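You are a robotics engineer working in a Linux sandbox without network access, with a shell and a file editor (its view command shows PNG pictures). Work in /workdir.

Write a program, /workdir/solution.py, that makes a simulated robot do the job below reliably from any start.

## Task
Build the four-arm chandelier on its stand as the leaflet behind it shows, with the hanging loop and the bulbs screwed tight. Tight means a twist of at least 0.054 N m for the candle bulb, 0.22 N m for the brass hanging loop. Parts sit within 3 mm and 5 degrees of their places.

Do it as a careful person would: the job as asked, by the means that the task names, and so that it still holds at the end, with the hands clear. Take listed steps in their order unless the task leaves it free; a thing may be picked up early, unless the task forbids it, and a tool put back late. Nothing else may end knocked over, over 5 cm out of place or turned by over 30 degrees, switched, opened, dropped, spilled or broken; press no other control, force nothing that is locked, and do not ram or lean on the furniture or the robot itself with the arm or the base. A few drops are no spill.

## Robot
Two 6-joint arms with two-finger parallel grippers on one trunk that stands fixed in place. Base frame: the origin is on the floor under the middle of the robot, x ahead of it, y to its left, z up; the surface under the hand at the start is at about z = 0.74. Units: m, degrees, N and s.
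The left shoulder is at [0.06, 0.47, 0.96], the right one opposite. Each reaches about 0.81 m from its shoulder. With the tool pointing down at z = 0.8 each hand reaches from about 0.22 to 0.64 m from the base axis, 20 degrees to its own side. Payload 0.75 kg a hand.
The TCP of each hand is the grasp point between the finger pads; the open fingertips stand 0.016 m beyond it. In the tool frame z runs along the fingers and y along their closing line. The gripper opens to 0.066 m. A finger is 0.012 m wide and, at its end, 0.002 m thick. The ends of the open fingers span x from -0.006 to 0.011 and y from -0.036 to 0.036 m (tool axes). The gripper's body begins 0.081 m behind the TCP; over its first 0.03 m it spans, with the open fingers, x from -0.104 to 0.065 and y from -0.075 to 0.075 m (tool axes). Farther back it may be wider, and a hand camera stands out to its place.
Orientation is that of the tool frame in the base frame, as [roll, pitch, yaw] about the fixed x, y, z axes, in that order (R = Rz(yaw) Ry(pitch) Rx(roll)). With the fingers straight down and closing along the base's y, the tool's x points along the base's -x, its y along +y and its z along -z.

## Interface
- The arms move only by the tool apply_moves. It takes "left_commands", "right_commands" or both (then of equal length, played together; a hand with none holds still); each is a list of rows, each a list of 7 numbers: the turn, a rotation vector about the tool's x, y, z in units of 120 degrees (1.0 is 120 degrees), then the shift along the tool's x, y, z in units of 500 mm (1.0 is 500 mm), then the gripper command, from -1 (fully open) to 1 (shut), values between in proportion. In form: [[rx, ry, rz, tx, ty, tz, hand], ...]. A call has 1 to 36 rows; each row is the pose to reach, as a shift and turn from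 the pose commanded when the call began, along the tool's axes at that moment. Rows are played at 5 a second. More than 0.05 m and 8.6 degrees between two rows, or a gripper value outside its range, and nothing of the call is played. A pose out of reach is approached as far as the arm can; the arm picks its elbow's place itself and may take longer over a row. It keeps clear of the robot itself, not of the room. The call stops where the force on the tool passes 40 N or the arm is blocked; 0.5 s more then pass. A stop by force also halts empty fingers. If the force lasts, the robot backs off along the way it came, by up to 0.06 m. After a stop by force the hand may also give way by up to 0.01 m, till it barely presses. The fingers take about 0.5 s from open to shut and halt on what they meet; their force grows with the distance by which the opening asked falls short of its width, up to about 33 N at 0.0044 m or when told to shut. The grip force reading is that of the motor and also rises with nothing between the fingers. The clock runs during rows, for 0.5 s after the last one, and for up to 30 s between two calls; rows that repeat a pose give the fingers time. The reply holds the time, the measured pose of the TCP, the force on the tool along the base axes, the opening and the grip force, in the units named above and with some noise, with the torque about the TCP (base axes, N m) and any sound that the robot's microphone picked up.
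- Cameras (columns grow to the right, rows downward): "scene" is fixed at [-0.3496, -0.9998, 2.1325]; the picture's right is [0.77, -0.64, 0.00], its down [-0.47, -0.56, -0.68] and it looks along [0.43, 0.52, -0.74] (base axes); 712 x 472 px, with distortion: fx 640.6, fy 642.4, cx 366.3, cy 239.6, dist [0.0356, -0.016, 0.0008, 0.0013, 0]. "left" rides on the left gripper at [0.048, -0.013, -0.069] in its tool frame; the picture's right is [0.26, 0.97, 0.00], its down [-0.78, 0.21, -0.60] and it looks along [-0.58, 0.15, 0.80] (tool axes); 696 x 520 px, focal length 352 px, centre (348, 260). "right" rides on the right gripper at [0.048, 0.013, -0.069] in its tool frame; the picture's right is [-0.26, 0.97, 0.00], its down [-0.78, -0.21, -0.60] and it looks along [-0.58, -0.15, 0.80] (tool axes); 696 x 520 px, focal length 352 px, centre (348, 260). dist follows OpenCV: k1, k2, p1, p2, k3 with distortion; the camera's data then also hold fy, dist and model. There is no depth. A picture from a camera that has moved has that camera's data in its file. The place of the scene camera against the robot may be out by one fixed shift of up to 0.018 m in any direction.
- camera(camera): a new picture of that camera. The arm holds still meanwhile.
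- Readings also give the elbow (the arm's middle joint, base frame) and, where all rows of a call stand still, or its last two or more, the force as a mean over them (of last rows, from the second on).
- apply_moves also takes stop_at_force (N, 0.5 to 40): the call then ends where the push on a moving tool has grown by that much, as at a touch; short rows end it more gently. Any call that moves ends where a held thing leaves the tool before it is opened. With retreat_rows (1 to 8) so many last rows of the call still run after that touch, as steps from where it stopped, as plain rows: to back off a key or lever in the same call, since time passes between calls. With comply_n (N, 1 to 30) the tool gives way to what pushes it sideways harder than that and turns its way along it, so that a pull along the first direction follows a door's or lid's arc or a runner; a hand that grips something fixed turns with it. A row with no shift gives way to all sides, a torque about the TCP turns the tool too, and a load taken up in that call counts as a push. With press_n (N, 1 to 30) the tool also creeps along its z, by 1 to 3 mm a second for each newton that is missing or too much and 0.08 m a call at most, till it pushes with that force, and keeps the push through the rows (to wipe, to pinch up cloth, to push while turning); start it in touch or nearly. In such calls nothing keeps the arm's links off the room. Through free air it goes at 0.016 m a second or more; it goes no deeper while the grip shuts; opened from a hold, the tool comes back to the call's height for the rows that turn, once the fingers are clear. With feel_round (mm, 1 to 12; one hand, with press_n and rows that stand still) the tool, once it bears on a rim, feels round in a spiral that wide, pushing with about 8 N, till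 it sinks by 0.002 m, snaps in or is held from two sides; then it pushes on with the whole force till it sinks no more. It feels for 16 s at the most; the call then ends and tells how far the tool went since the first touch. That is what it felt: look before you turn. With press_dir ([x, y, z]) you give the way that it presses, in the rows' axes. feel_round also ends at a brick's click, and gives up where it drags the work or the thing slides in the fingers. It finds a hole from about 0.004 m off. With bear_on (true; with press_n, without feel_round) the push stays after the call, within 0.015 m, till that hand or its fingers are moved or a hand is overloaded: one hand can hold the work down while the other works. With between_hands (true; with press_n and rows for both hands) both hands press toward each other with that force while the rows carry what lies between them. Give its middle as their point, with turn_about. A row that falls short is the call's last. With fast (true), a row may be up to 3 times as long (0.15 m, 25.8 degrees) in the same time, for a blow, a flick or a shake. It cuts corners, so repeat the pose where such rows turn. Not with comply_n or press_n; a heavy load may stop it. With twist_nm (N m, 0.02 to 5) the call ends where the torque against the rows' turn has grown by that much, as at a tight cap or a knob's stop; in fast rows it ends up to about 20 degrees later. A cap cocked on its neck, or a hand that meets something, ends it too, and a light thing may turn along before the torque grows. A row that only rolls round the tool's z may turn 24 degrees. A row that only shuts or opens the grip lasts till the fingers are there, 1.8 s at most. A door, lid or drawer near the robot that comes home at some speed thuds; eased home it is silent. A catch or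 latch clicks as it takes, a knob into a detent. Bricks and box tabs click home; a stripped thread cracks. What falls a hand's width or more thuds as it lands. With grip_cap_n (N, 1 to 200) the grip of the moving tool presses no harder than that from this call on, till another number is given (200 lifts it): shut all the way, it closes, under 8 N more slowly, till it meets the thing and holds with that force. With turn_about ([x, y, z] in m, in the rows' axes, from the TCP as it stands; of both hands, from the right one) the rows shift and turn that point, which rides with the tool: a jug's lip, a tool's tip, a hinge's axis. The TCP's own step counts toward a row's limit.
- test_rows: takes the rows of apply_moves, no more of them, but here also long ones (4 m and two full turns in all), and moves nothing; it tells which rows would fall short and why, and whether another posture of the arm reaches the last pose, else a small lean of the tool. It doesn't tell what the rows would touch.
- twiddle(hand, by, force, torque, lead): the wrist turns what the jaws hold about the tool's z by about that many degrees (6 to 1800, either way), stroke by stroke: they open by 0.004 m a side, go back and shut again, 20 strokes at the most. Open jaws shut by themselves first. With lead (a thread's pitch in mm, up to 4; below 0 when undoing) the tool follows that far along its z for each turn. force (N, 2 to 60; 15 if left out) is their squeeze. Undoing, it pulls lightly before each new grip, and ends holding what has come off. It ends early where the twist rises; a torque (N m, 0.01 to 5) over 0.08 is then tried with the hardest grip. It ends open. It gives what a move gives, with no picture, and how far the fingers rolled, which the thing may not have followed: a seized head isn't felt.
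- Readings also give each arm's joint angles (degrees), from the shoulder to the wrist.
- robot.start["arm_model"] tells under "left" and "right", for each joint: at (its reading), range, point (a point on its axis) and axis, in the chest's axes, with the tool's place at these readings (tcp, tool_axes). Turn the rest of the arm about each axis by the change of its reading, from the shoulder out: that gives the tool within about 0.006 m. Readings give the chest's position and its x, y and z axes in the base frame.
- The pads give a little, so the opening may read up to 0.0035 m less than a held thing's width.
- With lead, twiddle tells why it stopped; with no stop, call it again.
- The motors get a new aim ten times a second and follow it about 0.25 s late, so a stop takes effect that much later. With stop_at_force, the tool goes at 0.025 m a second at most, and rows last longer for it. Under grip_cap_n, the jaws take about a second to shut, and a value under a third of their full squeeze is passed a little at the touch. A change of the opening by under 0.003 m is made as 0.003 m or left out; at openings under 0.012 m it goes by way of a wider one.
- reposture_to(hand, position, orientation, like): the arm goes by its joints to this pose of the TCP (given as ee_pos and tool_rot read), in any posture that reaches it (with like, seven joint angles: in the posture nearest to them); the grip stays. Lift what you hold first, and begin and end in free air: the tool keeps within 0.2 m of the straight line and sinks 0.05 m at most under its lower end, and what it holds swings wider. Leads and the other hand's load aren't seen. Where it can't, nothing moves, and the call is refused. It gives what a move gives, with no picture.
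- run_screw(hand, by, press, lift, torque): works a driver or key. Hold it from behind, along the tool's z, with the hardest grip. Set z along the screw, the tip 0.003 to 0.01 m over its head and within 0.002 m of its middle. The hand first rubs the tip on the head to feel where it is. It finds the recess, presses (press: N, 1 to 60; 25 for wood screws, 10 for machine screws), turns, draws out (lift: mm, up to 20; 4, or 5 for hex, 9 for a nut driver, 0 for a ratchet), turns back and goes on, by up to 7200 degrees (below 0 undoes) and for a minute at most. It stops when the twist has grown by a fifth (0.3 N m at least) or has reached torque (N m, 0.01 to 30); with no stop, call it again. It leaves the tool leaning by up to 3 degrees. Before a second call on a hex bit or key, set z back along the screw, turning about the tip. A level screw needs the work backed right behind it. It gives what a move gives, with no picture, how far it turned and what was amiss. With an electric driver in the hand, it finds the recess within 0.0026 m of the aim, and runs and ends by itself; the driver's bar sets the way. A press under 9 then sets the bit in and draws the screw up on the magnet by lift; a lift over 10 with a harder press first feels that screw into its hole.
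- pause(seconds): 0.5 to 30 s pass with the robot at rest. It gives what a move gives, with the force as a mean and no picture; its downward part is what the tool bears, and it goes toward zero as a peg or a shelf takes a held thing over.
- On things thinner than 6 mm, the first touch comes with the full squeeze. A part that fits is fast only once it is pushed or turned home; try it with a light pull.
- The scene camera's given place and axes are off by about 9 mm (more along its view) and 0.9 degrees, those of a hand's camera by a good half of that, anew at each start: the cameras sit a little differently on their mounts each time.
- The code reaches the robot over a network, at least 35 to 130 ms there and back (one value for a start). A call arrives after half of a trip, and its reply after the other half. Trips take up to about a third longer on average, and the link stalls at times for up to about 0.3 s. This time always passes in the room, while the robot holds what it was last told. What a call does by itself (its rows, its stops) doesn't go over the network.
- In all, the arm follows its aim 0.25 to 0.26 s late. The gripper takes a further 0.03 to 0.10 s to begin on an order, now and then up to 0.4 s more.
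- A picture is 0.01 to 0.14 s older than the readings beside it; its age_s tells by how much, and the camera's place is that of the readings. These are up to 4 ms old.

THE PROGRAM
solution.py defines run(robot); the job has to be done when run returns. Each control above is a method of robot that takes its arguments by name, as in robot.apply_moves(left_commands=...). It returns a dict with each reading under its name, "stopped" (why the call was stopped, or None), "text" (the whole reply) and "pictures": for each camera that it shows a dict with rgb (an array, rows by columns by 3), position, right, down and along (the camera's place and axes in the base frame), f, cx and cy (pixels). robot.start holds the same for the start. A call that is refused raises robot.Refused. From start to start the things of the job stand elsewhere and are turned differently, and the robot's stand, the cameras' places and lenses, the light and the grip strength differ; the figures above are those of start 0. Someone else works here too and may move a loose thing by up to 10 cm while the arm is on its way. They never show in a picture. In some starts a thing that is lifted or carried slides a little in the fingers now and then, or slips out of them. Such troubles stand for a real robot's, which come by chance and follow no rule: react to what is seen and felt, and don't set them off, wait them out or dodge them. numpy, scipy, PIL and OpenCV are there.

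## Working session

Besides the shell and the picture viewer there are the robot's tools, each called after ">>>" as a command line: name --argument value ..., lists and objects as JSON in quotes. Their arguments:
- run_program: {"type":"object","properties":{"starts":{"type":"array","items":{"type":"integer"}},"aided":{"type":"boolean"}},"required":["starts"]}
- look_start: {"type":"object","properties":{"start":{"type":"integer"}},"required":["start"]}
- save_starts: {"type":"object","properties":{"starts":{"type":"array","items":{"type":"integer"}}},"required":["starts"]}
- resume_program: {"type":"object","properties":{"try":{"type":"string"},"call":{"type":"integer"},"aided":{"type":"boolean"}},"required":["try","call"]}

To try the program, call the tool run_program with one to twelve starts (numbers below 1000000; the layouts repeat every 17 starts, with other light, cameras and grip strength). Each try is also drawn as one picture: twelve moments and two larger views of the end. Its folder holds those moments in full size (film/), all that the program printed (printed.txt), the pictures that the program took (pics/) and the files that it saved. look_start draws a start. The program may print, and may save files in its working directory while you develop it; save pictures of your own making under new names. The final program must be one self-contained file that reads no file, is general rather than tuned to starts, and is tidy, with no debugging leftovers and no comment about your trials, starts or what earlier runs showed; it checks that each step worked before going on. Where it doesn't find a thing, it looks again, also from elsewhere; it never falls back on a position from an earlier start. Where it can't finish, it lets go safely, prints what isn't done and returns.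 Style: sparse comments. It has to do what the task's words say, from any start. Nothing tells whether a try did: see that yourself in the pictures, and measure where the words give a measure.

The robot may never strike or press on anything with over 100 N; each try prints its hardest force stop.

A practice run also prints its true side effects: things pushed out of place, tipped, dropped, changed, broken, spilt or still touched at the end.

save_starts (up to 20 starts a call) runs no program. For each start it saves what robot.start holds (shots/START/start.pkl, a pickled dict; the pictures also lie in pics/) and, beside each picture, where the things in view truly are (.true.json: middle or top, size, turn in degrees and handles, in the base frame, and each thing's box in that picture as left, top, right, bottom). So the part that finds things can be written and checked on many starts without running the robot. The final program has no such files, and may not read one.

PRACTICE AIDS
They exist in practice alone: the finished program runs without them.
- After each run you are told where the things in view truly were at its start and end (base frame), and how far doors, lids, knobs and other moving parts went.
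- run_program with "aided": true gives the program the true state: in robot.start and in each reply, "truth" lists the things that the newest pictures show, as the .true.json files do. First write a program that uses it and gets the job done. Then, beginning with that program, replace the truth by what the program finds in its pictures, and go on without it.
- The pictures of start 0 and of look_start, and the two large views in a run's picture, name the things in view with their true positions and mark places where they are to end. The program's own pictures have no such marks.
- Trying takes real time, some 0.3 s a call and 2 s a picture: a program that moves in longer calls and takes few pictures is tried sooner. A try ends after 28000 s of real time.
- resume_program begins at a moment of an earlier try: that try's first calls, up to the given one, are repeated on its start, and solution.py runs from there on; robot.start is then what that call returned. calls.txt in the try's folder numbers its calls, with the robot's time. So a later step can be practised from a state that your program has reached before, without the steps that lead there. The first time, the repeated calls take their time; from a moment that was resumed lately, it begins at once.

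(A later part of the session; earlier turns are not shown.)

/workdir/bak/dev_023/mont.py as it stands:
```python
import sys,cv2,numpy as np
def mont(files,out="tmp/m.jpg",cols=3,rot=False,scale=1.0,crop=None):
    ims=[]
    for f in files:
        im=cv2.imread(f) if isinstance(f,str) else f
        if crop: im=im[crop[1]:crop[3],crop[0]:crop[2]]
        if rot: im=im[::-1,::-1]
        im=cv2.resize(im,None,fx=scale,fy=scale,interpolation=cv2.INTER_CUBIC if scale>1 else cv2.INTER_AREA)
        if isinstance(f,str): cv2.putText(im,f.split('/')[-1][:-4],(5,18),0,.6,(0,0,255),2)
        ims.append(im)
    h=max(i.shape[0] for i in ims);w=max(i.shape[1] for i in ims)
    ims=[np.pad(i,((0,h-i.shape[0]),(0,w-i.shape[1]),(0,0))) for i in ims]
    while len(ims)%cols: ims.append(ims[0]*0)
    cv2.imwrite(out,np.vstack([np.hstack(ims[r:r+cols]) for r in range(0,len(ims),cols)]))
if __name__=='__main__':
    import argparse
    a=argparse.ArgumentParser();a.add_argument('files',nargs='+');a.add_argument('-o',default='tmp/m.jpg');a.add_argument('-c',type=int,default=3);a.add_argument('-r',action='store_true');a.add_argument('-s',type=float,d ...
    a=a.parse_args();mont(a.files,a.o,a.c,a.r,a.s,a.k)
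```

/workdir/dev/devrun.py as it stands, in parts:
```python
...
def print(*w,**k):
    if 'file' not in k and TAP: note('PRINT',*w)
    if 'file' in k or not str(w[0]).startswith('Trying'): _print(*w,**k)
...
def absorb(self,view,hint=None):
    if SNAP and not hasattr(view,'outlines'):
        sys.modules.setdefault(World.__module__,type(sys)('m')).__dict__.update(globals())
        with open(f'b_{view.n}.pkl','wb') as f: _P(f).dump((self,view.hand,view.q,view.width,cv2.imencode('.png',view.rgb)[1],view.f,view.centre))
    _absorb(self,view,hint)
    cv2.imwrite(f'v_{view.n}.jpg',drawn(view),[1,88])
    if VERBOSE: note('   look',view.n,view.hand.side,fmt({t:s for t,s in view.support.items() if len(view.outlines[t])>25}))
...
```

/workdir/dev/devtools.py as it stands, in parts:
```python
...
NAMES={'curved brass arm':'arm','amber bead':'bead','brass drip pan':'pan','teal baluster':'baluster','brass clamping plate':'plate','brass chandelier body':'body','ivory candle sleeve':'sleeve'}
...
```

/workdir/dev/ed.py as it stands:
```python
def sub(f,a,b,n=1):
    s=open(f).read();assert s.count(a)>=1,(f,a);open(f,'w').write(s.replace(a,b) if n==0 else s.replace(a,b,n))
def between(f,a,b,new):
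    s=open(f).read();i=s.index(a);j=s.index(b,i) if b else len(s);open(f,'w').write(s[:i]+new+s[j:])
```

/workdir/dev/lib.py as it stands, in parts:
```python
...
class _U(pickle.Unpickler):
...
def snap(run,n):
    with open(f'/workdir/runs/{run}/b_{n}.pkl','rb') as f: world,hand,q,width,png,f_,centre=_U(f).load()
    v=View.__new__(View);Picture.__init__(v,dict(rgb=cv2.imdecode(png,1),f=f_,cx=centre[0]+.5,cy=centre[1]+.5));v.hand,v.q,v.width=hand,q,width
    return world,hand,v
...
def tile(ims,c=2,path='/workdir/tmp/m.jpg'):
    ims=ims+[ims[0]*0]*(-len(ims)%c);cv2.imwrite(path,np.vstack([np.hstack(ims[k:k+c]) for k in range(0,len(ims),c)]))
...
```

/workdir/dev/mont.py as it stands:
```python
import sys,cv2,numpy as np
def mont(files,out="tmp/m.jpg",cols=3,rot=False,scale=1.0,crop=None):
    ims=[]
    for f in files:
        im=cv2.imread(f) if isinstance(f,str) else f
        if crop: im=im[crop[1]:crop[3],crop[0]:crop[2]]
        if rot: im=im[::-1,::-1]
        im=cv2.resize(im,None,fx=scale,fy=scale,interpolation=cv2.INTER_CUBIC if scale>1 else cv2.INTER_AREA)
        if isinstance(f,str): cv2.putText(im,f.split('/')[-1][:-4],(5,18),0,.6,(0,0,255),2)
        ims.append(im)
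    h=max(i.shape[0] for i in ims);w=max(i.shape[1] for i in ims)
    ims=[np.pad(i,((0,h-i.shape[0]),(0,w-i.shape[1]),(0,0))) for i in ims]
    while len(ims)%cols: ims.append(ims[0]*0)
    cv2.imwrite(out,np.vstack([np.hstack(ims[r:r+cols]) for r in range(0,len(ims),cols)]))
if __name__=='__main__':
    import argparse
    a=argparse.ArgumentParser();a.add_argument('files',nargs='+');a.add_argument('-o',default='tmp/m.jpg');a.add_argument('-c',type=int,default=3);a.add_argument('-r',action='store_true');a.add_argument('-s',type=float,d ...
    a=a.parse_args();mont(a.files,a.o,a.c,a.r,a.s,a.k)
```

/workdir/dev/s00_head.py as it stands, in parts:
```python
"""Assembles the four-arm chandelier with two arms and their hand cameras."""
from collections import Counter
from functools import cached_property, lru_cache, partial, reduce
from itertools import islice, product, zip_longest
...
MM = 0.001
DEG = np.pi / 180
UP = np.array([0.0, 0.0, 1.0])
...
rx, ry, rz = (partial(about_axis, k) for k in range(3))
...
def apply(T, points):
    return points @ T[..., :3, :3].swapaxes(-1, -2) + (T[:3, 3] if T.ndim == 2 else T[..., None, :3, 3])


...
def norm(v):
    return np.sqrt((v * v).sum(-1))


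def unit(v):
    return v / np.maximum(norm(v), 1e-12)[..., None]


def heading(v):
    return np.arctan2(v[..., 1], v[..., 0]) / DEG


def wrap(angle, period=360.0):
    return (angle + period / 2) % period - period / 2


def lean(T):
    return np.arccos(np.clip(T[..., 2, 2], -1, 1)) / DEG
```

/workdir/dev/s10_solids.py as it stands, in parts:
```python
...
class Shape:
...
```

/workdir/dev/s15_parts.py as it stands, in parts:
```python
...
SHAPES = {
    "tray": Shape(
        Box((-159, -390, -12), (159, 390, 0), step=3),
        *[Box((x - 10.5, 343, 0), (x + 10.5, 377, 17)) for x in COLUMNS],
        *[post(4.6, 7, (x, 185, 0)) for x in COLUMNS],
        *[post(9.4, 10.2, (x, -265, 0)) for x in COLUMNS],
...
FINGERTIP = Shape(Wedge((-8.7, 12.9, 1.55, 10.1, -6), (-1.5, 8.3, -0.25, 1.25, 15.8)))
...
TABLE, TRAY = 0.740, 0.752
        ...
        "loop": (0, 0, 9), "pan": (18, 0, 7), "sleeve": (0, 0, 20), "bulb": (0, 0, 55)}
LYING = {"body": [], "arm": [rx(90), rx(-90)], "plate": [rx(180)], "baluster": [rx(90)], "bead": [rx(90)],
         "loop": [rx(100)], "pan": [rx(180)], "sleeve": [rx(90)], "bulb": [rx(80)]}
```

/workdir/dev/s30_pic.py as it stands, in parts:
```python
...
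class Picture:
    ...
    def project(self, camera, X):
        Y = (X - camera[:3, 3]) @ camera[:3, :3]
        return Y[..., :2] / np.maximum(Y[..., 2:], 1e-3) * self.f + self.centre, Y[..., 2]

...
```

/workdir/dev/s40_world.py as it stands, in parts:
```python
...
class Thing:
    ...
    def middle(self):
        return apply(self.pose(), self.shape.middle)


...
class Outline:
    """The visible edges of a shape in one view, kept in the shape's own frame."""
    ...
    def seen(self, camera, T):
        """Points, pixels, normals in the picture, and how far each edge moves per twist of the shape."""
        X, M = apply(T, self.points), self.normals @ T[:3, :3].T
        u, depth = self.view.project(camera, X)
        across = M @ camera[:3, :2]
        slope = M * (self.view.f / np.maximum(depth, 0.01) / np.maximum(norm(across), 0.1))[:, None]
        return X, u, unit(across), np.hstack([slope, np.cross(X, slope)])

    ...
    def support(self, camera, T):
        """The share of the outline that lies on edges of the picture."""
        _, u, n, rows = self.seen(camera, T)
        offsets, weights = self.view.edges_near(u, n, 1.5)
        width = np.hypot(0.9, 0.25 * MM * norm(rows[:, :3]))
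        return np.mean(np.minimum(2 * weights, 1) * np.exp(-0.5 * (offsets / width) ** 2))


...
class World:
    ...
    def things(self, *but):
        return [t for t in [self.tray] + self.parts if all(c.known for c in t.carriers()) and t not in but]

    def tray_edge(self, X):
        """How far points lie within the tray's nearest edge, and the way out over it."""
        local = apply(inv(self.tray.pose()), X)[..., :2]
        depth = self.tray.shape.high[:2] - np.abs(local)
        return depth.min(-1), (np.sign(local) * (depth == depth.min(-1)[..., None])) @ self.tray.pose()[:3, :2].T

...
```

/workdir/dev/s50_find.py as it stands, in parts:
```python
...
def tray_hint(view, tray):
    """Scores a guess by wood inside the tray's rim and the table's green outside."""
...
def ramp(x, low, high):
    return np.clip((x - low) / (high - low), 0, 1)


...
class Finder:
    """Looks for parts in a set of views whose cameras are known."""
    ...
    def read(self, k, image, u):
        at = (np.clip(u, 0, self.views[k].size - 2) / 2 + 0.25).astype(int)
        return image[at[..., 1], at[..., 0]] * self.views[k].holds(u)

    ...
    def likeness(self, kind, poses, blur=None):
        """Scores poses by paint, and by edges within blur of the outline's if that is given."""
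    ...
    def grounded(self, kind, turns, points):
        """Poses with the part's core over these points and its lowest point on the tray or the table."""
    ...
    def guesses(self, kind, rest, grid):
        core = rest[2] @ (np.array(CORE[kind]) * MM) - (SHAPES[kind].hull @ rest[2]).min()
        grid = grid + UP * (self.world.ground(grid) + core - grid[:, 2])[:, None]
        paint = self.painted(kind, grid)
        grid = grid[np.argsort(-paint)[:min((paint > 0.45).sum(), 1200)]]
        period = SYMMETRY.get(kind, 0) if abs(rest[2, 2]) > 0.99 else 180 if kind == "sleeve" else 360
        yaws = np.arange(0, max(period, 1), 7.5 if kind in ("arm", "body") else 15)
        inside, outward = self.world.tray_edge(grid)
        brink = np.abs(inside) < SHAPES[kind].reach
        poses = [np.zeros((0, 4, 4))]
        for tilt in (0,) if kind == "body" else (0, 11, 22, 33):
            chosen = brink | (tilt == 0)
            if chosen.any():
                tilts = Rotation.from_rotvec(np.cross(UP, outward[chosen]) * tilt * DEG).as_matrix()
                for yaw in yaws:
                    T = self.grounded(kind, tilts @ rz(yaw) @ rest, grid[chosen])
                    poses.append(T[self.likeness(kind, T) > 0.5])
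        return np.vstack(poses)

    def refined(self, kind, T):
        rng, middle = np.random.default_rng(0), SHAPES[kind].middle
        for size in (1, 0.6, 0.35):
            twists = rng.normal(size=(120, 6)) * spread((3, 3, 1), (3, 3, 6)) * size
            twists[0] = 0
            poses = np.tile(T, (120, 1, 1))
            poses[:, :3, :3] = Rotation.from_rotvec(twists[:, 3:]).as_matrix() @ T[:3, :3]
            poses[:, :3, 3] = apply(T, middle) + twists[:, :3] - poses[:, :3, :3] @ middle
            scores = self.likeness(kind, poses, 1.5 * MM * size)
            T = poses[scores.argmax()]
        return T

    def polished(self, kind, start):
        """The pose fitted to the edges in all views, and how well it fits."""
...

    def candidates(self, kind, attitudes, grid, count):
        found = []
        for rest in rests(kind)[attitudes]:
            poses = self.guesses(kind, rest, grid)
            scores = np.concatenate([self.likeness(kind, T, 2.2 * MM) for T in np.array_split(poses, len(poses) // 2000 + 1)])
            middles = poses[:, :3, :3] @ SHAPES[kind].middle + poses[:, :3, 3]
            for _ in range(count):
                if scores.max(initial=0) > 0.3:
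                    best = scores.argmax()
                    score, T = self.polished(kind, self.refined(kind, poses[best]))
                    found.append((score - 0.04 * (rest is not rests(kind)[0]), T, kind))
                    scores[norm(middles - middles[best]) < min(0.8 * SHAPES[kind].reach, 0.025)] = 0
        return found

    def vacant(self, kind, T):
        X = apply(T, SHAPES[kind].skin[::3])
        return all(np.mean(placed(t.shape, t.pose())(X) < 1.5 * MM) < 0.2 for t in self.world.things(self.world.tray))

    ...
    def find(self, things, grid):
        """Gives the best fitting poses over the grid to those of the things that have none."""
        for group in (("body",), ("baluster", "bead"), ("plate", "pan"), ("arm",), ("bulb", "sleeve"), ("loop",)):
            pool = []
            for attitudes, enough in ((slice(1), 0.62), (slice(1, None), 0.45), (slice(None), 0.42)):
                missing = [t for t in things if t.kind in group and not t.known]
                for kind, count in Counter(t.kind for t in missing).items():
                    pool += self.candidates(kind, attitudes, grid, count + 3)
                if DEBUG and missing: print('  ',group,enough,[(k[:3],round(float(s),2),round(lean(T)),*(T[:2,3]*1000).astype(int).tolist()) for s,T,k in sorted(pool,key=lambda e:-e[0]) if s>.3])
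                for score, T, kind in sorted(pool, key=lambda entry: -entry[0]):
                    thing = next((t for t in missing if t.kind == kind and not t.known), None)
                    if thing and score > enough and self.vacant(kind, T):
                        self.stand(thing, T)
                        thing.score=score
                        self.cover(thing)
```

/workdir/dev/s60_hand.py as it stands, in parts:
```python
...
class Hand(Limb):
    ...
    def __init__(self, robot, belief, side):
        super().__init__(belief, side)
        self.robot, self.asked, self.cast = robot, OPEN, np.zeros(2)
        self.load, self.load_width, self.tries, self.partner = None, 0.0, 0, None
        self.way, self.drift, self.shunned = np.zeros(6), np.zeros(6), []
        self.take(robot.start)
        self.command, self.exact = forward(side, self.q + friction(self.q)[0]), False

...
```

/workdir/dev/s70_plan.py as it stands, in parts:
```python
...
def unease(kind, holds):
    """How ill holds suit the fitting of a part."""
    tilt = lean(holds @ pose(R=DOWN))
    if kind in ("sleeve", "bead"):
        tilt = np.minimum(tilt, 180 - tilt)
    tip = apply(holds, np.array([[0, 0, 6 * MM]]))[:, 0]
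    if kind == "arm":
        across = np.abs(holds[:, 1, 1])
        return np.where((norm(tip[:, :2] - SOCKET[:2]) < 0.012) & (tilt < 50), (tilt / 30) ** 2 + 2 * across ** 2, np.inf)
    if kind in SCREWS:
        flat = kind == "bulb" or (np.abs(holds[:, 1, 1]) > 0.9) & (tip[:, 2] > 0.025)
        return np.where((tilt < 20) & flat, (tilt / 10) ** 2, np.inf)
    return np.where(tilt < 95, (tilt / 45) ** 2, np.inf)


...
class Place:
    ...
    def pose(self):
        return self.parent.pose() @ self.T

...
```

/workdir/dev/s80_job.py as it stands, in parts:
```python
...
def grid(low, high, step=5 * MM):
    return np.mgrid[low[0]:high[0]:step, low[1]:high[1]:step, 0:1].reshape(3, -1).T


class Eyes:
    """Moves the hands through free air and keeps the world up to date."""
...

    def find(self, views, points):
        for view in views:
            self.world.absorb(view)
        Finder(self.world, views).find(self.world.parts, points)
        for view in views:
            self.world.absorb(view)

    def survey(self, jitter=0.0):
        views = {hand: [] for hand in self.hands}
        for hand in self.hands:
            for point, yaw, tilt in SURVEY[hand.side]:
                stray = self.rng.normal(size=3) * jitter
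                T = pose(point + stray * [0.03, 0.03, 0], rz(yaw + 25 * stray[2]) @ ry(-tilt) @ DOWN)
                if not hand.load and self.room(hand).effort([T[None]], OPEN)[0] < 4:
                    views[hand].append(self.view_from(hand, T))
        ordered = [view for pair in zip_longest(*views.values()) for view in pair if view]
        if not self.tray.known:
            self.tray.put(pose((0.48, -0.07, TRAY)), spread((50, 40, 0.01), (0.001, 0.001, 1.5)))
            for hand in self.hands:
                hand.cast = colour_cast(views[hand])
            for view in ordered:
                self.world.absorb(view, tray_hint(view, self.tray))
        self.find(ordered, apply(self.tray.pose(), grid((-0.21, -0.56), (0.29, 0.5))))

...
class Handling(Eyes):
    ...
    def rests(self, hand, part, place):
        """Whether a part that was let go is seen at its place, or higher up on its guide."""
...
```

```bash
cd /workdir; export OMP_NUM_THREADS=1 OPENBLAS_NUM_THREADS=1; sed -i 's/& (tilt < 50), (tilt \/ 30)/\& (tilt < 35), (tilt \/ 30)/' dev/s70_plan.py; cat >> dev/lib.py <<'E'
class _P(pickle.Pickler):
    def persistent_id(s,o): return ('shape',next(k for k,v in SHAPES.items() if v is o)) if isinstance(o,Shape) and o is not FINGERTIP else None
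def dump(o,path):
    with open(path,'wb') as f: _P(f).dump(o)
def load(path):
    with open(path,'rb') as f: return _U(f).load()
def calls(run): return sorted(int(f.split('_')[-1][:-4]) for f in glob.glob(f'/workdir/runs/{run}/b_*.pkl'))
def truth_at(run,n):
    L=pickle.load(open(f'/workdir/runs/{run}/log.pkl','rb'));return next(r for k,_,_,r in L if k==n).get('truth',[])
E
cat > tmp/sv.py <<'E'
exec(open('dev/lib.py').read())
for run in sys.argv[1:]:
    S=[snap(run,n) for n in calls(run)[:12]]
    world=S[0][0];H={m.side:m for m in world.belief.members if isinstance(m,Limb)}
    V={s:[v for _,h,v in S if h.side==s] for s in H}
    for s in H:
        for v in V[s]: v.hand=H[s]
    views=[v for p in zip_longest(*V.values()) for v in p if v]
    for v in views: world.absorb(v,tray_hint(v,world.tray))
    for v in views: world.absorb(v);v.gap_maps=None;v.channels=None;v.outlines=v.support=None
    dump((world,views),f'tmp/sv_{run}.pkl');print(run,world.tray.pose()[:3,3])
E
ls -d runs/023* | sed 's/runs\///' > tmp/rl; cat tmp/rl | xargs -P2 -n1 python tmp/sv.py; python - <<'E'
import json,glob
d=json.load(open(glob.glob('/workdir/shots/4/pics/*scene*.true.json')[0]));d=d if isinstance(d,list) else d.get('things',d)
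for t in d: print(str(t)[:230])
E
```

```text
023_start1 [ 0.448 -0.102  0.752]
023_start10 [ 0.445 -0.058  0.752]
023_start11 [ 0.487 -0.114  0.752]
023_start12 [ 0.432 -0.062  0.752]
023_start2 [ 0.548 -0.059  0.752]
023_start16 [ 0.43  -0.066  0.752]
023_start3 [ 0.44  -0.054  0.752]
023_start5 [ 0.441 -0.052  0.752]
023_start4 [ 0.445 -0.055  0.752]
023_start6 [ 0.439 -0.105  0.752]
023_start7 [ 0.438 -0.06   0.752]
023_start8 [ 0.477 -0.056  0.752]
{'name': 'brass chandelier body', 'centre': [0.495, -0.055, 0.848], 'size': [0.152, 0.152, 0.193], 'yaw': -90.0, 'tilt': 0, 'foot_top_z': [0.752, 0.945], 'box': [270, 189, 337, 282]}
{'name': 'curved brass arm', 'centre': [0.331, 0.257, 0.793], 'size': [0.115, 0.028, 0.085], 'yaw': -90.0, 'tilt': 1, 'foot_top_z': [0.75, 0.835], 'box': [233, 353, 256, 391]}
{'name': 'brass drip pan', 'centre': [0.303, -0.236, 0.759], 'size': [0.055, 0.055, 0.015], 'yaw': -149.0, 'tilt': 0, 'foot_top_z': [0.752, 0.767], 'box': [411, 245, 435, 267]}
{'name': 'ivory candle sleeve', 'centre': [0.291, -0.475, 0.753], 'size': [0.027, 0.027, 0.04], 'yaw': 167.0, 'tilt': 90, 'foot_top_z': [0.737, 0.769], 'box': [484, 199, 504, 217]}
{'name': 'curved brass arm', 'centre': [0.406, 0.257, 0.793], 'size': [0.115, 0.028, 0.085], 'yaw': -90.0, 'tilt': 1, 'foot_top_z': [0.75, 0.835], 'box': [178, 358, 198, 383]}
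{'name': 'brass drip pan', 'centre': [0.317, 0.005, 0.759], 'size': [0.055, 0.055, 0.015], 'yaw': -33.0, 'tilt': 0, 'foot_top_z': [0.752, 0.767], 'box': [324, 304, 351, 328]}
{'name': 'ivory candle sleeve', 'centre': [0.593, -0.322, 0.772], 'size': [0.027, 0.027, 0.04], 'yaw': -100.0, 'tilt': 0, 'foot_top_z': [0.752, 0.792], 'box': [352, 162, 364, 180]}
{'name': 'curved brass arm', 'centre': [0.481, 0.257, 0.793], 'size': [0.115, 0.028, 0.085], 'yaw': -90.0, 'tilt': 1, 'foot_top_z': [0.75, 0.835], 'box': [156, 334, 192, 358]}
{'name': 'brass drip pan', 'centre': [0.278, -0.145, 0.756], 'size': [0.055, 0.055, 0.015], 'yaw': 59.0, 'tilt': 33, 'foot_top_z': [0.729, 0.783], 'box': [391, 274, 416, 300]}
{'name': 'ivory candle sleeve', 'centre': [0.456, -0.313, 0.772], 'size': [0.027, 0.027, 0.04], 'yaw': -107.0, 'tilt': 0, 'foot_top_z': [0.752, 0.792], 'box': [390, 190, 402, 211]}
{'name': 'curved brass arm', 'centre': [0.554, 0.257, 0.793], 'size': [0.115, 0.028, 0.085], 'yaw': -90.0, 'tilt': 1, 'foot_top_z': [0.75, 0.835], 'box': [134, 280, 187, 335]}
{'name': 'brass drip pan', 'centre': [0.594, -0.243, 0.759], 'size': [0.055, 0.055, 0.015], 'yaw': 51.0, 'tilt': 0, 'foot_top_z': [0.752, 0.767], 'box': [323, 180, 346, 198]}
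{'name': 'ivory candle sleeve', 'centre': [0.506, -0.462, 0.76], 'size': [0.027, 0.027, 0.04], 'yaw': -15.0, 'tilt': 0, 'foot_top_z': [0.74, 0.78], 'box': [417, 156, 429, 175]}
{'name': 'brass clamping plate', 'centre': [0.288, 0.089, 0.758], 'size': [0.053, 0.053, 0.012], 'yaw': -105.0, 'tilt': 0, 'foot_top_z': [0.752, 0.764], 'box': [302, 338, 329, 365]}
{'name': 'teal baluster', 'centre': [0.48, 0.13, 0.778], 'size': [0.048, 0.048, 0.052], 'yaw': 147.0, 'tilt': 0, 'foot_top_z': [0.752, 0.804]}
{'name': 'amber bead', 'centre': [0.343, -0.071, 0.767], 'size': [0.034, 0.034, 0.03], 'yaw': -111.0, 'tilt': 0, 'foot_top_z': [0.752, 0.782], 'box': [347, 277, 364, 295]}
```

```bash
cd /workdir; export OMP_NUM_THREADS=1 OPENBLAS_NUM_THREADS=1; cat > tmp/fd.py <<'E'
exec(open('dev/lib.py').read())
DEBUG=bool(os.environ.get('D'))
for run in sys.argv[1:]:
    t0=time.process_time();world,views=load(f'tmp/sv_{run}.pkl');out=[]
    for v in views: Picture.__init__(v,dict(rgb=v.rgb,f=v.f,cx=v.centre[0]+.5,cy=v.centre[1]+.5))
    F=Finder(world,views);F.find(world.parts,apply(world.tray.pose(),grid((-0.21,-0.56),(0.29,0.5))))
    s=int(run.split('start')[1])%17
    d=json.load(open(glob.glob(f'shots/{s}/pics/*scene*.true.json')[0]));d=d if isinstance(d,list) else d.get('things',d)
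    left=[p for p in world.parts if p.known];sc=[]
    for t in d:
        k=NAMES.get(t['name'])
        if not k: continue
        c=np.array(t['centre']);P=[p for p in left if p.kind==k];p=min(P,key=lambda p:norm(p.middle()-c),default=None)
        if p is None or norm(p.middle()-c)>.02: out.append(f"MISS {k}{(c*1000).round()} t{t['tilt']}");continue
        left.remove(p);l=lean(p.pose());l=min(l,180-l) if k in('sleeve','bead') else l;tt=min(t['tilt'],180-t['tilt']) if k in('sleeve','bead') else t['tilt']
        if abs(l-tt)>6: out.append(f"TILT {k}{(c*1000).round()} {t['tilt']}->{l:.0f} s{p.score:.2f}")
        elif p.score<.55: out.append(f"low {k} t{tt} {p.score:.2f}")
        if k=='body': out.append(f"yaw {wrap(heading(p.pose()[:,0])-t['yaw']-45,90):.1f}")
    out+=[f"EXTRA {p.kind}{(p.middle()*1000).round()} l{lean(p.pose()):.0f} s{p.score:.2f}" for p in left if p.kind not in('bulb','loop') or p.score<.55]
    out+=[f'no {p.kind}' for p in world.parts if not p.known and p.kind in('bulb','loop')]
    print(run[4:],f'{time.process_time()-t0:.0f}s',*out,sep=' | ',flush=True)
E
cat tmp/rl | xargs -P2 -n1 python tmp/fd.py
```

```text
start1 | 25s | yaw 0.7 | low baluster t0 0.53
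start10 | 45s | yaw -0.5 | low baluster t0 0.52
start11 | 28s | yaw -0.4 | TILT pan[ 343. -265.  759.] 0->179 s0.58
start12 | 27s | low body t0 0.47 | yaw 2.6
start16 | 43s | MISS body[ 342. -101.  848.] t0 | low plate t0 0.53 | low baluster t0 0.49
start2 | 27s | yaw -0.5
start4 | 28s | yaw -0.2 | MISS pan[ 278. -145.  756.] t33 | MISS plate[288.  89. 758.] t0 | EXTRA plate[ 276. -145.  759.] l33 s0.66
start3 | 41s | yaw -0.3
start5 | 26s | low body t0 0.51 | yaw 0.4 | low baluster t0 0.52
start6 | 27s | yaw 0.1
start8 | 25s | yaw -0.2
start7 | 44s | yaw -0.7 | TILT arm[293. 232. 789.] 10->2 s0.46
```

```bash
cd /workdir; export OMP_NUM_THREADS=1 OPENBLAS_NUM_THREADS=1; D=1 python tmp/fd.py 023_start16 023_start4 > tmp/o1.txt & D=1 python tmp/fd.py 023_start11 023_start7 > tmp/o2.txt; wait; cat tmp/o1.txt tmp/o2.txt | grep -vE "loop|bulb" | cut -c1-420; cat > tmp/v1.py <<'E'
exec(open('dev/lib.py').read())
world,views=load('tmp/sv_023_start16.pkl')
tile([cv2.resize(v.rgb[::-1,::-1,::-1],None,fx=.55,fy=.55,interpolation=cv2.INTER_AREA) for v in views],4)
E
python tmp/v1.py
```

```text
   ('body',) 0.62 [('bod', 0.33, 2, 331, -103)]
   ('body',) 0.45 [('bod', 0.33, 2, 331, -103)]
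   ('body',) 0.42 [('bod', 0.33, 2, 331, -103), ('bod', 0.33, 2, 331, -103)]
   ('baluster', 'bead') 0.62 [('bea', 0.64, 3, 486, 81), ('bal', 0.49, 2, 350, 68)]
   ('baluster', 'bead') 0.45 [('bea', 0.64, 3, 486, 81), ('bal', 0.49, 2, 350, 68)]
   ('plate', 'pan') 0.62 [('pan', 0.7, 0, 467, -252), ('pan', 0.69, 1, 571, -32), ('pan', 0.69, 3, 392, -251), ('pan', 0.65, 2, 317, -250), ('pla', 0.63, 1, 571, -32), ('pla', 0.53, 5, 280, 123), ('pla', 0.46, 5, 469, -252), ('pla', 0.45, 3, 394, -252), ('pan', 0.38, 9, 280, 124)]
   ('plate', 'pan') 0.45 [('pan', 0.7, 0, 467, -252), ('pan', 0.69, 1, 571, -32), ('pan', 0.69, 3, 392, -251), ('pan', 0.65, 2, 317, -250), ('pla', 0.63, 1, 571, -32), ('pla', 0.53, 5, 280, 123), ('pla', 0.52, 178, 279, 123), ('pla', 0.46, 5, 469, -252), ('pla', 0.45, 3, 394, -252), ('pan', 0.38, 9, 280, 124)]
   ('arm',) 0.62 [('arm', 0.74, 3, 468, 294), ('arm', 0.73, 1, 542, 293), ('arm', 0.61, 2, 392, 294), ('arm', 0.58, 2, 294, 175), ('arm', 0.32, 1, 265, 19), ('arm', 0.31, 3, 147, -492)]
   ('arm',) 0.45 [('arm', 0.74, 3, 468, 294), ('arm', 0.73, 1, 542, 293), ('arm', 0.61, 2, 392, 294), ('arm', 0.58, 2, 294, 175), ('arm', 0.32, 1, 265, 19), ('arm', 0.31, 3, 147, -492)]
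start16 | 43s | MISS body[ 342. -101.  848.] t0 | low plate t0 0.53 | low baluster t0 0.49
   ('body',) 0.62 [('bod', 0.69, 1, 496, -55)]
   ('baluster', 'bead') 0.62 [('bea', 0.79, 1, 344, -70), ('bal', 0.76, 1, 481, 129)]
   ('plate', 'pan') 0.62 [('pan', 0.82, 2, 304, -236), ('pan', 0.79, 1, 595, -244), ('pla', 0.78, 0, 595, -244), ('pan', 0.78, 1, 319, 5), ('pla', 0.66, 33, 279, -145), ('pan', 0.63, 33, 283, -144), ('pla', 0.47, 10, 304, -237), ('pla', 0.44, 7, 319, 5), ('pan', 0.36, 3, 290, 88), ('pan', 0.3, 34, 608, 357)]
   ('plate', 'pan') 0.45 [('pan', 0.82, 2, 304, -236), ('pan', 0.79, 1, 595, -244), ('pla', 0.78, 0, 595, -244), ('pan', 0.78, 1, 319, 5), ('pla', 0.66, 33, 279, -145), ('pan', 0.63, 33, 283, -144), ('pla', 0.47, 10, 304, -237), ('pla', 0.44, 7, 319, 5), ('pan', 0.38, 175, 288, 89), ('pan', 0.36, 3, 290, 88), ('pan', 0.3, 34, 608, 357)]
   ('plate', 'pan') 0.42 [('pan', 0.82, 2, 304, -236), ('pan', 0.79, 1, 595, -244), ('pla', 0.78, 0, 595, -244), ('pan', 0.78, 1, 319, 5), ('pla', 0.66, 33, 279, -145), ('pan', 0.63, 33, 283, -144), ('pla', 0.47, 10, 304, -237), ('pla', 0.44, 7, 319, 5), ('pan', 0.38, 175, 288, 89), ('pan', 0.38, 175, 288, 89), ('pan', 0.36, 3, 290, 88), ('pan', 0.36, 3, 290, 88), ('pan', 0.3, 34, 608, 357), ('pan', 0.3, 34, 608, 357
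   ('arm',) 0.62 [('arm', 0.68, 1, 481, 304), ('arm', 0.68, 1, 556, 304), ('arm', 0.66, 1, 407, 305), ('arm', 0.65, 1, 332, 305), ('arm', 0.33, 9, 281, -56), ('arm', 0.31, 2, 142, -556)]
start4 | 25s | yaw -0.2 | MISS pan[ 278. -145.  756.] t33 | MISS plate[288.  89. 758.] t0 | EXTRA plate[ 276. -145.  759.] l33 s0.66
   ('body',) 0.62 [('bod', 0.75, 1, 538, -113)]
   ('baluster', 'bead') 0.62 [('bea', 0.72, 4, 405, -50), ('bal', 0.59, 3, 339, -39)]
   ('baluster', 'bead') 0.45 [('bea', 0.72, 4, 405, -50), ('bal', 0.59, 3, 339, -39), ('bal', 0.35, 107, 338, -60)]
   ('plate', 'pan') 0.62 [('pan', 0.82, 1, 631, -248), ('pla', 0.78, 0, 631, -248), ('pla', 0.76, 2, 376, 73), ('pan', 0.75, 2, 453, -271), ('pan', 0.72, 3, 360, -145), ('pan', 0.54, 29, 342, -268), ('pla', 0.49, 1, 455, -273), ('pla', 0.46, 13, 338, -268), ('pan', 0.44, 3, 375, 73)]
   ('plate', 'pan') 0.45 [('pan', 0.82, 1, 631, -248), ('pla', 0.78, 0, 631, -248), ('pla', 0.76, 2, 376, 73), ('pan', 0.75, 2, 453, -271), ('pan', 0.72, 3, 360, -145), ('pan', 0.58, 179, 338, -267), ('pan', 0.54, 29, 342, -268), ('pla', 0.49, 1, 455, -273), ('pla', 0.46, 13, 338, -268), ('pan', 0.44, 3, 375, 73)]
   ('arm',) 0.62 [('arm', 0.8, 2, 379, 248), ('arm', 0.78, 1, 454, 247), ('arm', 0.77, 2, 529, 246), ('arm', 0.76, 1, 604, 245), ('arm', 0.43, 2, 619, 153), ('arm', 0.39, 2, 366, 185)]
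start11 | 28s | yaw -0.4 | TILT pan[ 343. -265.  759.] 0->179 s0.58
   ('body',) 0.62 [('bod', 0.76, 1, 490, -60)]
   ('baluster', 'bead') 0.62 [('bea', 0.77, 1, 283, -110), ('bal', 0.73, 1, 373, 131)]
   ('plate', 'pan') 0.62 [('pla', 0.89, 22, 275, 39), ('pan', 0.85, 1, 357, -52), ('pan', 0.82, 2, 436, -243), ('pan', 0.82, 2, 317, -217), ('pan', 0.8, 2, 568, -180), ('pla', 0.64, 1, 568, -180), ('pla', 0.55, 1, 438, -246), ('pla', 0.53, 6, 359, -53), ('pan', 0.33, 8, 274, 39)]
   ('arm',) 0.62 [('arm', 0.8, 2, 477, 300), ('arm', 0.79, 1, 552, 300), ('arm', 0.78, 1, 433, 299), ('arm', 0.53, 2, 382, 123), ('arm', 0.46, 2, 267, 186), ('arm', 0.43, 1, 639, 182), ('arm', 0.3, 0, 134, -551)]
   ('arm',) 0.45 [('arm', 0.8, 2, 477, 300), ('arm', 0.79, 1, 552, 300), ('arm', 0.78, 1, 433, 299), ('arm', 0.53, 2, 382, 123), ('arm', 0.46, 2, 267, 186), ('arm', 0.43, 1, 639, 182), ('arm', 0.3, 0, 134, -551)]
start7 | 40s | yaw -0.7 | TILT arm[293. 232. 789.] 10->2 s0.46
```

View /workdir/tmp/m.jpg

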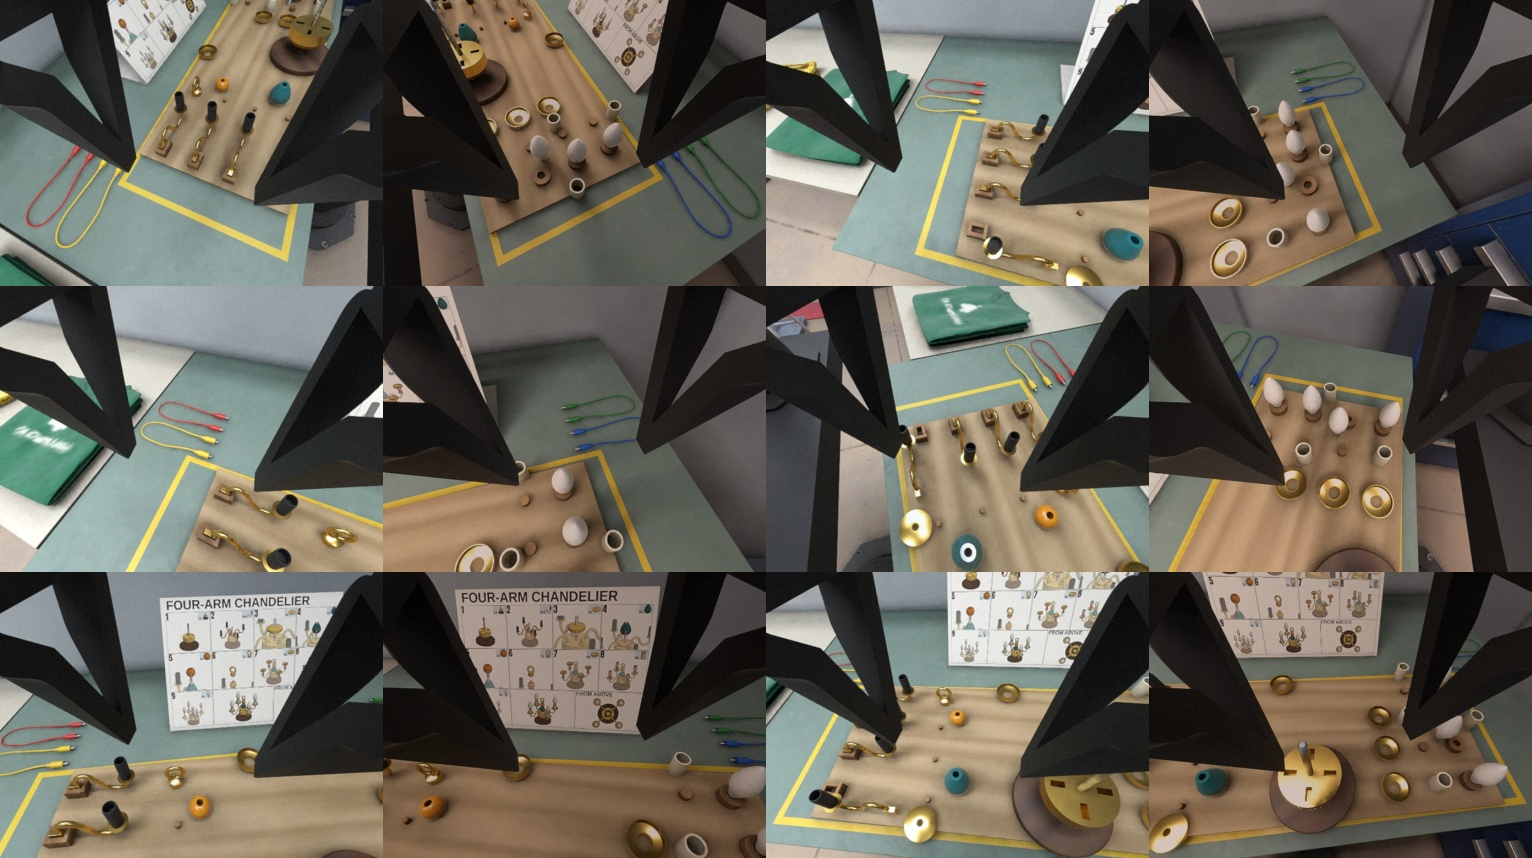

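```bash
cd /workdir; export OMP_NUM_THREADS=1 OPENBLAS_NUM_THREADS=1; cat > tmp/v2.py <<'E'
exec(open('dev/lib.py').read())
ims=[]
for run,kind,p in (('16','body',(.331,-.103)),('12','body',None),('4','plate',(.289,.088)),('16','baluster',(.35,.068)),('7','arm',None),('11','pan',(.342,-.266))):
    world,views=load(f'tmp/sv_023_start{run}.pkl')
    for v in views: Picture.__init__(v,dict(rgb=v.rgb,f=v.f,cx=v.centre[0]+.5,cy=v.centre[1]+.5))
    F=Finder(world,views)
    if kind=='arm': s,T=F.polished(kind,F.refined(kind,F.grounded(kind,rz(62)@rx(0)@ry(-10),np.array([[.293+.02,.232+.038,.8]]))[0]))
    elif p is None: s,T,_=max(F.candidates(kind,slice(1),apply(world.tray.pose(),grid((-0.21,-0.56),(0.29,0.5))),2),key=lambda e:e[0])
    else: s,T=F.polished(kind,F.refined(kind,pose((*p,TRAY))))
    O=[(Outline(v,SHAPES[kind],T,world.things(),c),c,k) for k,(v,c) in enumerate(zip(views,F.cameras))];O=sorted([e for e in O if len(e[0])>10],key=lambda e:-len(e[0]))
    print(run,kind,round(s,2),T[:3,3],lean(T).round(),'paint',F.likeness(kind,T[None]),[(k,len(o),round(o.support(c,T),2)) for o,c,k in O])
    for o,c,k in O[:2]:
        v=o.view;u=o.seen(c,T)[1];m=v.project(c,apply(T,SHAPES[kind].middle))[0];h=max(np.abs(u-m).max()*1.2,30);sc=150/h
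        A=np.array([[-sc,0,150+sc*m[0]],[0,-sc,150+sc*m[1]]]);im=cv2.warpAffine(v.rgb[:,:,::-1],A,(300,300),flags=cv2.INTER_CUBIC);im=(255*(im/255.)**.8).astype(np.uint8)
        for x in u@A[:,:2].T+A[:,2]: cv2.circle(im,tuple(x.round().astype(int).tolist()),1,(255,0,255),-1)
        ims.append(im)
tile(ims,4)
E
python tmp/v2.py
```

```text
16 body 0.42 [ 0.332 -0.104  0.754] 2.0 paint [0.756] [(11, 263, np.float64(0.2)), (10, 189, np.float64(0.7)), (0, 165, np.float64(0.36)), (1, 72, np.float64(0.74))]
12 body 0.47 [ 0.487 -0.084  0.75 ] 1.0 paint [0.868] [(9, 343, np.float64(0.23)), (11, 254, np.float64(0.62)), (0, 211, np.float64(0.71)), (8, 191, np.float64(0.57)), (10, 165, np.float64(0.4)), (1, 127, np.float64(0.4))]
4 plate 0.63 [0.29  0.089 0.751] 6.0 paint [0.846] [(11, 95, np.float64(0.48)), (6, 75, np.float64(0.51)), (10, 54, np.float64(0.79)), (1, 36, np.float64(0.62)), (2, 29, np.float64(0.92))]
16 baluster 0.49 [0.35  0.069 0.755] 2.0 paint [0.57] [(2, 95, np.float64(0.59)), (6, 84, np.float64(0.69)), (10, 74, np.float64(0.76)), (0, 61, np.float64(0.84)), (1, 46, np.float64(0.33)), (11, 30, np.float64(0.12))]
7 arm 0.44 [0.271 0.197 0.746] 16.0 paint [0.717] [(10, 164, np.float64(0.42)), (2, 162, np.float64(0.48)), (6, 140, np.float64(0.49)), (1, 27, np.float64(0.5)), (0, 15, np.float64(0.41))]
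11 pan 0.72 [ 0.337 -0.268  0.753] 2.0 paint [0.834] [(3, 185, np.float64(0.57)), (11, 143, np.float64(0.71)), (7, 141, np.float64(0.69)), (10, 88, np.float64(0.29)), (1, 41, np.float64(0.66))]
```

View /workdir/tmp/m.jpg

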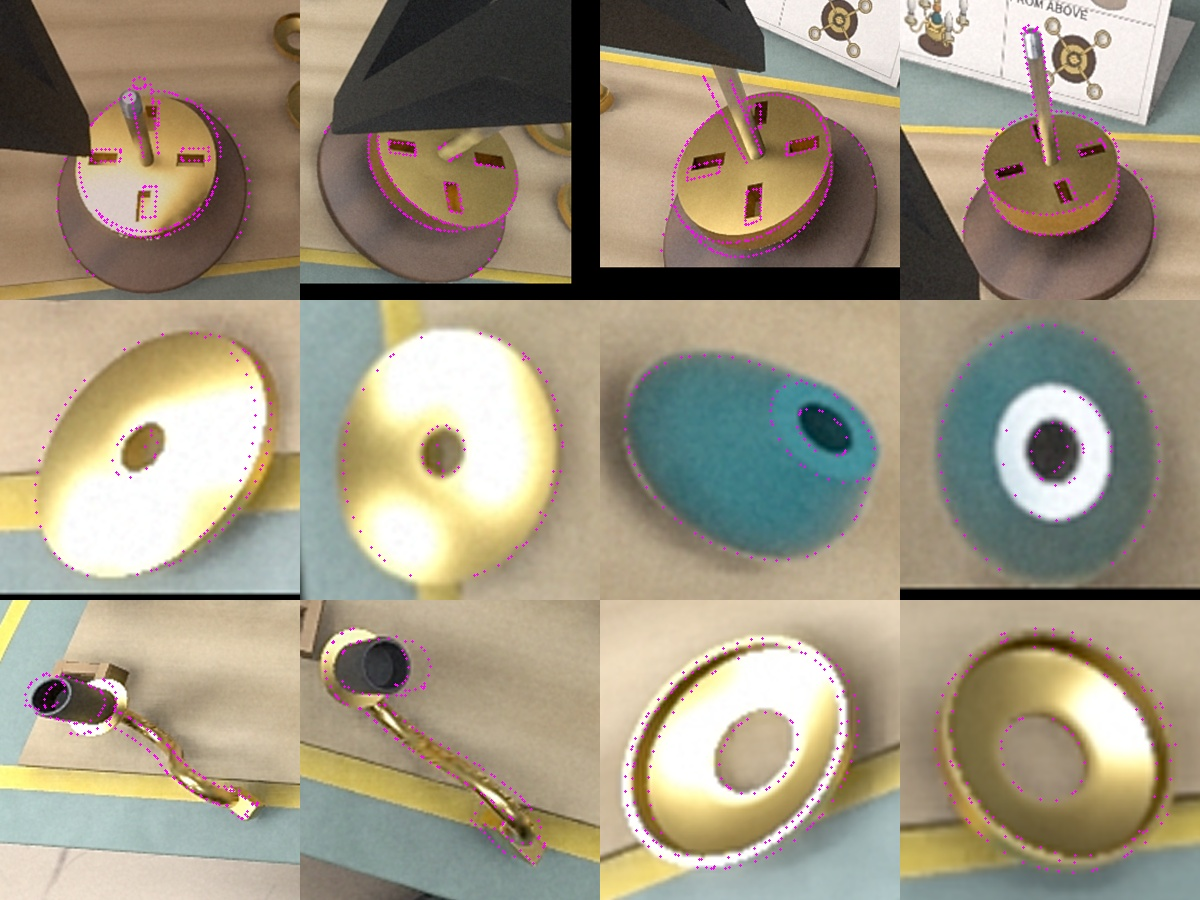

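```bash
cd /workdir/dev; python - <<'E'
from ed import *
f='s50_find.py'
between(f,'        inside, outward = self.world.tray_edge(grid)','    def refined(','''        inside, outward = self.world.tray_edge(grid)
        brink, level = np.abs(inside) < SHAPES[kind].reach, np.ones(len(grid), bool)
        attitudes = [(level, np.eye(3), rest)]
        if kind == "arm" and rest[2, 2] > 0.99:
            attitudes += [(brink, np.eye(3), ry(tilt)) for tilt in (-9, 13)]
        elif kind != "body":
            brink &= (inside < 4 * MM) | (kind == "arm")
            attitudes += [(brink, Rotation.from_rotvec(np.cross(UP, outward[brink]) * tilt * DEG).as_matrix(), rest)
                          for tilt in (11, 22, 33) if brink.any()]
        poses = [self.grounded(kind, tilts @ rz(yaw) @ R, grid[chosen]) for (chosen, tilts, R), yaw in product(attitudes, yaws)
                 if chosen.any()]
        return np.vstack([np.zeros((0, 4, 4))] + [T[self.likeness(kind, T) > 0.5] for T in poses])

''')
between(f,'    def candidates(','    def vacant(','''    def turned(self, T):
        """The body's pose, turned from its former heading till its slots and the arms in them lie on edges."""
        body, slots = self.world.body, Shape(*SHAPES["body"].solids[1:])
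        poses = pose(T[:3, 3], rz(heading(body.value[:, 0]) + np.arange(-45, 45, 1.5)))
        arms = [part for part in self.world.parts if part.parent is body and part.kind == "arm" and part.known]
        score = sum(self.likeness("arm", poses @ arm.value, 2 * MM) for arm in arms) + np.zeros(len(poses))
        for k, (view, camera) in enumerate(zip(self.views, self.cameras)):
            X = apply(poses, slots.points)
            u, depth = view.project(camera, X)
            along = unit(view.project(camera, X + slots.tangents @ poses[:, :3, :3].swapaxes(1, 2) * MM)[0] - u)
            gaps = view.gaps(u, along[..., ::-1] * [1, -1]) * depth / view.f
            score += (np.exp(-0.5 * (gaps / (1.5 * MM)) ** 2) * self.read(k, self.free[k], u)).mean(1) / len(self.views)
        return poses[score.argmax()]

    def oddness(self, kind, rest, T):
        """How unlikely an attitude is: lying, overturned, or tipped with nothing to tip over."""
        inside = self.world.tray_edge(apply(T, SHAPES[kind].middle))[0]
        brink = -SHAPES[kind].reach < inside < (SHAPES[kind].reach if kind == "arm" else 6 * MM)
        lying = (0.2 if kind in RIVALS else 0.04) * (rest[2, 2] < 0.99)
        return lying + 0.15 * ramp(abs(lean(T) - lean(rest)), 6, 14) * (not brink)

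    def candidates(self, kind, attitudes, grid, count):
        """Scores and poses; a part that looks like another has to beat that one in its place."""
        found = []
        for rest in rests(kind)[attitudes]:
            poses = self.guesses(kind, rest, grid)
            scores = np.concatenate([self.likeness(kind, T, 2.2 * MM) for T in np.array_split(poses, len(poses) // 2000 + 1)])
            middles = poses[:, :3, :3] @ SHAPES[kind].middle + poses[:, :3, 3]
            for _ in range(count):
                if scores.max(initial=0) > 0.3:
                    best = scores.argmax()
                    T = self.refined(kind, poses[best])
                    score, T = self.polished(kind, self.turned(T) if kind == "body" else T)
                    if kind in RIVALS and score > 0.4:
                        other = RIVALS[kind]
                        margin = score - self.polished(other, self.refined(other, T))[0]
                        score *= margin > (0.07 if kind == "plate" else -0.09)
                        if DEBUG: print('     margin',kind,T[:2,3],round(margin,2))
                    found.append((score - self.oddness(kind, rest, T), T, kind))
                    scores[norm(middles - middles[best]) < min(0.8 * SHAPES[kind].reach, 0.025)] = 0
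        return found

''')
sub(f,"pool += self.candidates(kind, attitudes, grid, count + 3)","pool += self.candidates(kind, attitudes, grid, len(missing) + 3)")
sub(f,"for kind, count in Counter(t.kind for t in missing).items():","for kind in dict.fromkeys(t.kind for t in missing):")
sub('s00_head.py',"from collections import Counter\n","")
sub('s15_parts.py',"LYING = {",'RIVALS = {"pan": "plate", "plate": "pan"}\nLYING = {')
f='s80_job.py'
between(f,'    def find(self, views, points):','    def survey(','''    def find(self, views, points):
        """Looks for all parts that are not known; what is found shows better where the cameras were."""
        known = None
        for _ in range(3):
            if known != self.world.things():
                known = self.world.things()
                for view in views:
                    self.world.absorb(view)
                Finder(self.world, views).find(self.world.parts, points)

''')
f='../tmp/fd.py'
sub(f,"    F=Finder(world,views);F.find(world.parts,apply(world.tray.pose(),grid((-0.21,-0.56),(0.29,0.5))))\n","    E=Eyes.__new__(Eyes);E.world=world;E.find(views,apply(world.tray.pose(),grid((-0.21,-0.56),(0.29,0.5))))\n")
E
cd ..; export OMP_NUM_THREADS=1 OPENBLAS_NUM_THREADS=1; cat tmp/rl | xargs -P2 -n1 python tmp/fd.py; grep -n -E "(found|MISSING) (arm|body)" runs/023_start{1,3,5,11}/printed.txt | awk -F'#' '{split($2,a,"]"); if (a[1]>30) print}' | cut -c6-140 | head -50
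```

```text
start1 | 32s | yaw 0.4 | low baluster t0 0.52
start10 | 51s | yaw 0.0 | low baluster t0 0.54
start11 | 32s | yaw -0.7
start16 | 30s | low body t0 0.44 | yaw 0.3 | TILT plate[292. 125. 758.] 0->7 s0.62 | low baluster t0 0.53
start12 | 50s | low body t0 0.47 | yaw -1.0
start2 | 34s | yaw -0.7
start3 | 49s | yaw -0.4
start4 | 36s | yaw 0.0 | MISS pan[ 278. -145.  756.] t33
start5 | 34s | low body t0 0.47 | yaw 0.1 | low baluster t0 0.55
start6 | 32s | yaw 0.1 | TILT plate[ 276. -174.  755.] 21->10 s0.65
start7 | 38s | yaw -0.5
start8 | 32s | yaw -0.3
023_start1/printed.txt:107:[ 137 #58] found body [ 0.5   -0.102  0.755] lean 3.4000 yaw 46 score 0.7300
023_start1/printed.txt:136:[ 171 #67] MISSING body
023_start1/printed.txt:143:[ 189 #73] MISSING body
023_start1/printed.txt:156:[ 217 #85] found body [ 0.504 -0.101  0.752] lean 0.2000 yaw 46 score 0.7600
023_start1/printed.txt:226:[ 293 #115] found body [ 0.498 -0.102  0.752] lean 0.2000 yaw 51 score 0.5400
023_start3/printed.txt:107:[ 183 #77] found body [ 0.364 -0.146  0.752] lean 0.2000 yaw 51 score 0.7500
023_start3/printed.txt:126:[ 216 #92] found body [ 0.364 -0.145  0.752] lean 0.2000 yaw 51 score 0.6100
023_start3/printed.txt:139:[ 244 #100] found body [ 0.371 -0.15   0.752] lean 0.2000 yaw 58 score 0.6800
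023_start3/printed.txt:158:[ 281 #118] found body [ 0.353 -0.147  0.752] lean 0.2000 yaw 62 score 0.8500
023_start3/printed.txt:273:[ 445 #208] MISSING arm
023_start3/printed.txt:280:[ 469 #214] MISSING arm
023_start3/printed.txt:305:[ 536 #239] MISSING arm
023_start3/printed.txt:330:[ 608 #265] found arm [0.525 0.272 0.788] lean 99.6000 yaw -37 score 0.4800
023_start5/printed.txt:121:[ 206 #92] found body [ 0.368 -0.154  0.752] lean 0.2000 yaw 23 score 0.8000
023_start5/printed.txt:230:[ 351 #176] found arm [ 0.437 -0.073  0.759] lean 96.5000 yaw -176 score 0.6800
023_start5/printed.txt:231:[ 351 #176] found arm [0.335 0.014 0.757] lean 90.3000 yaw -104 score 0.6300
023_start5/printed.txt:232:[ 351 #176] MISSING arm
023_start5/printed.txt:239:[ 390 #182] MISSING arm
023_start5/printed.txt:246:[ 420 #188] MISSING arm
023_start5/printed.txt:271:[ 490 #214] MISSING arm
023_start5/printed.txt:296:[ 563 #240] MISSING arm
023_start11/printed.txt:121:[ 191 #84] MISSING body
023_start11/printed.txt:128:[ 209 #90] MISSING body
023_start11/printed.txt:141:[ 237 #102] MISSING body
023_start11/printed.txt:154:[ 265 #114] found body [ 0.563 -0.119  0.759] lean 11.3000 yaw 54 score 0.4700
023_start11/printed.txt:184:[ 328 #139] found body [ 0.543 -0.11   0.752] lean 0.2000 yaw 46 score 0.7700
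023_start11/printed.txt:202:[ 369 #157] found body [ 0.407 -0.195  0.752] lean 0.3000 yaw -7 score 0.6100
023_start11/printed.txt:453:[ 714 #382] found arm [ 0.507 -0.15   0.759] lean 96.8000 yaw 153 score 0.7700
023_start11/printed.txt:454:[ 714 #382] MISSING arm
023_start11/printed.txt:455:[ 714 #382] MISSING arm
023_start11/printed.txt:456:[ 714 #382] MISSING arm
023_start11/printed.txt:463:[ 741 #389] MISSING arm
023_start11/printed.txt:464:[ 741 #389] MISSING arm
023_start11/printed.txt:465:[ 741 #389] MISSING arm
023_start11/printed.txt:472:[ 762 #395] found arm [0.547 0.316 0.761] lean 117.9000 yaw -38 score 0.4200
023_start11/printed.txt:473:[ 762 #395] MISSING arm
023_start11/printed.txt:474:[ 762 #395] MISSING arm
023_start11/printed.txt:481:[ 809 #404] MISSING arm
023_start11/printed.txt:482:[ 809 #404] MISSING arm
023_start11/printed.txt:489:[ 833 #410] MISSING arm
023_start11/printed.txt:490:[ 833 #410] MISSING arm
023_start11/printed.txt:497:[ 870 #416] MISSING arm
023_start11/printed.txt:498:[ 870 #416] MISSING arm
023_start11/printed.txt:505:[ 897 #422] MISSING arm
023_start11/printed.txt:506:[ 897 #422] MISSING arm
023_start11/printed.txt:531:[ 973 #448] MISSING arm
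023_start11/printed.txt:532:[ 973 #448] MISSING arm
023_start11/printed.txt:555:[1050 #472] found arm [0.411 0.235 0.761] lean 83.7000 yaw -66 score 0.4500
023_start11/printed.txt:556:[1050 #472] MISSING arm
```

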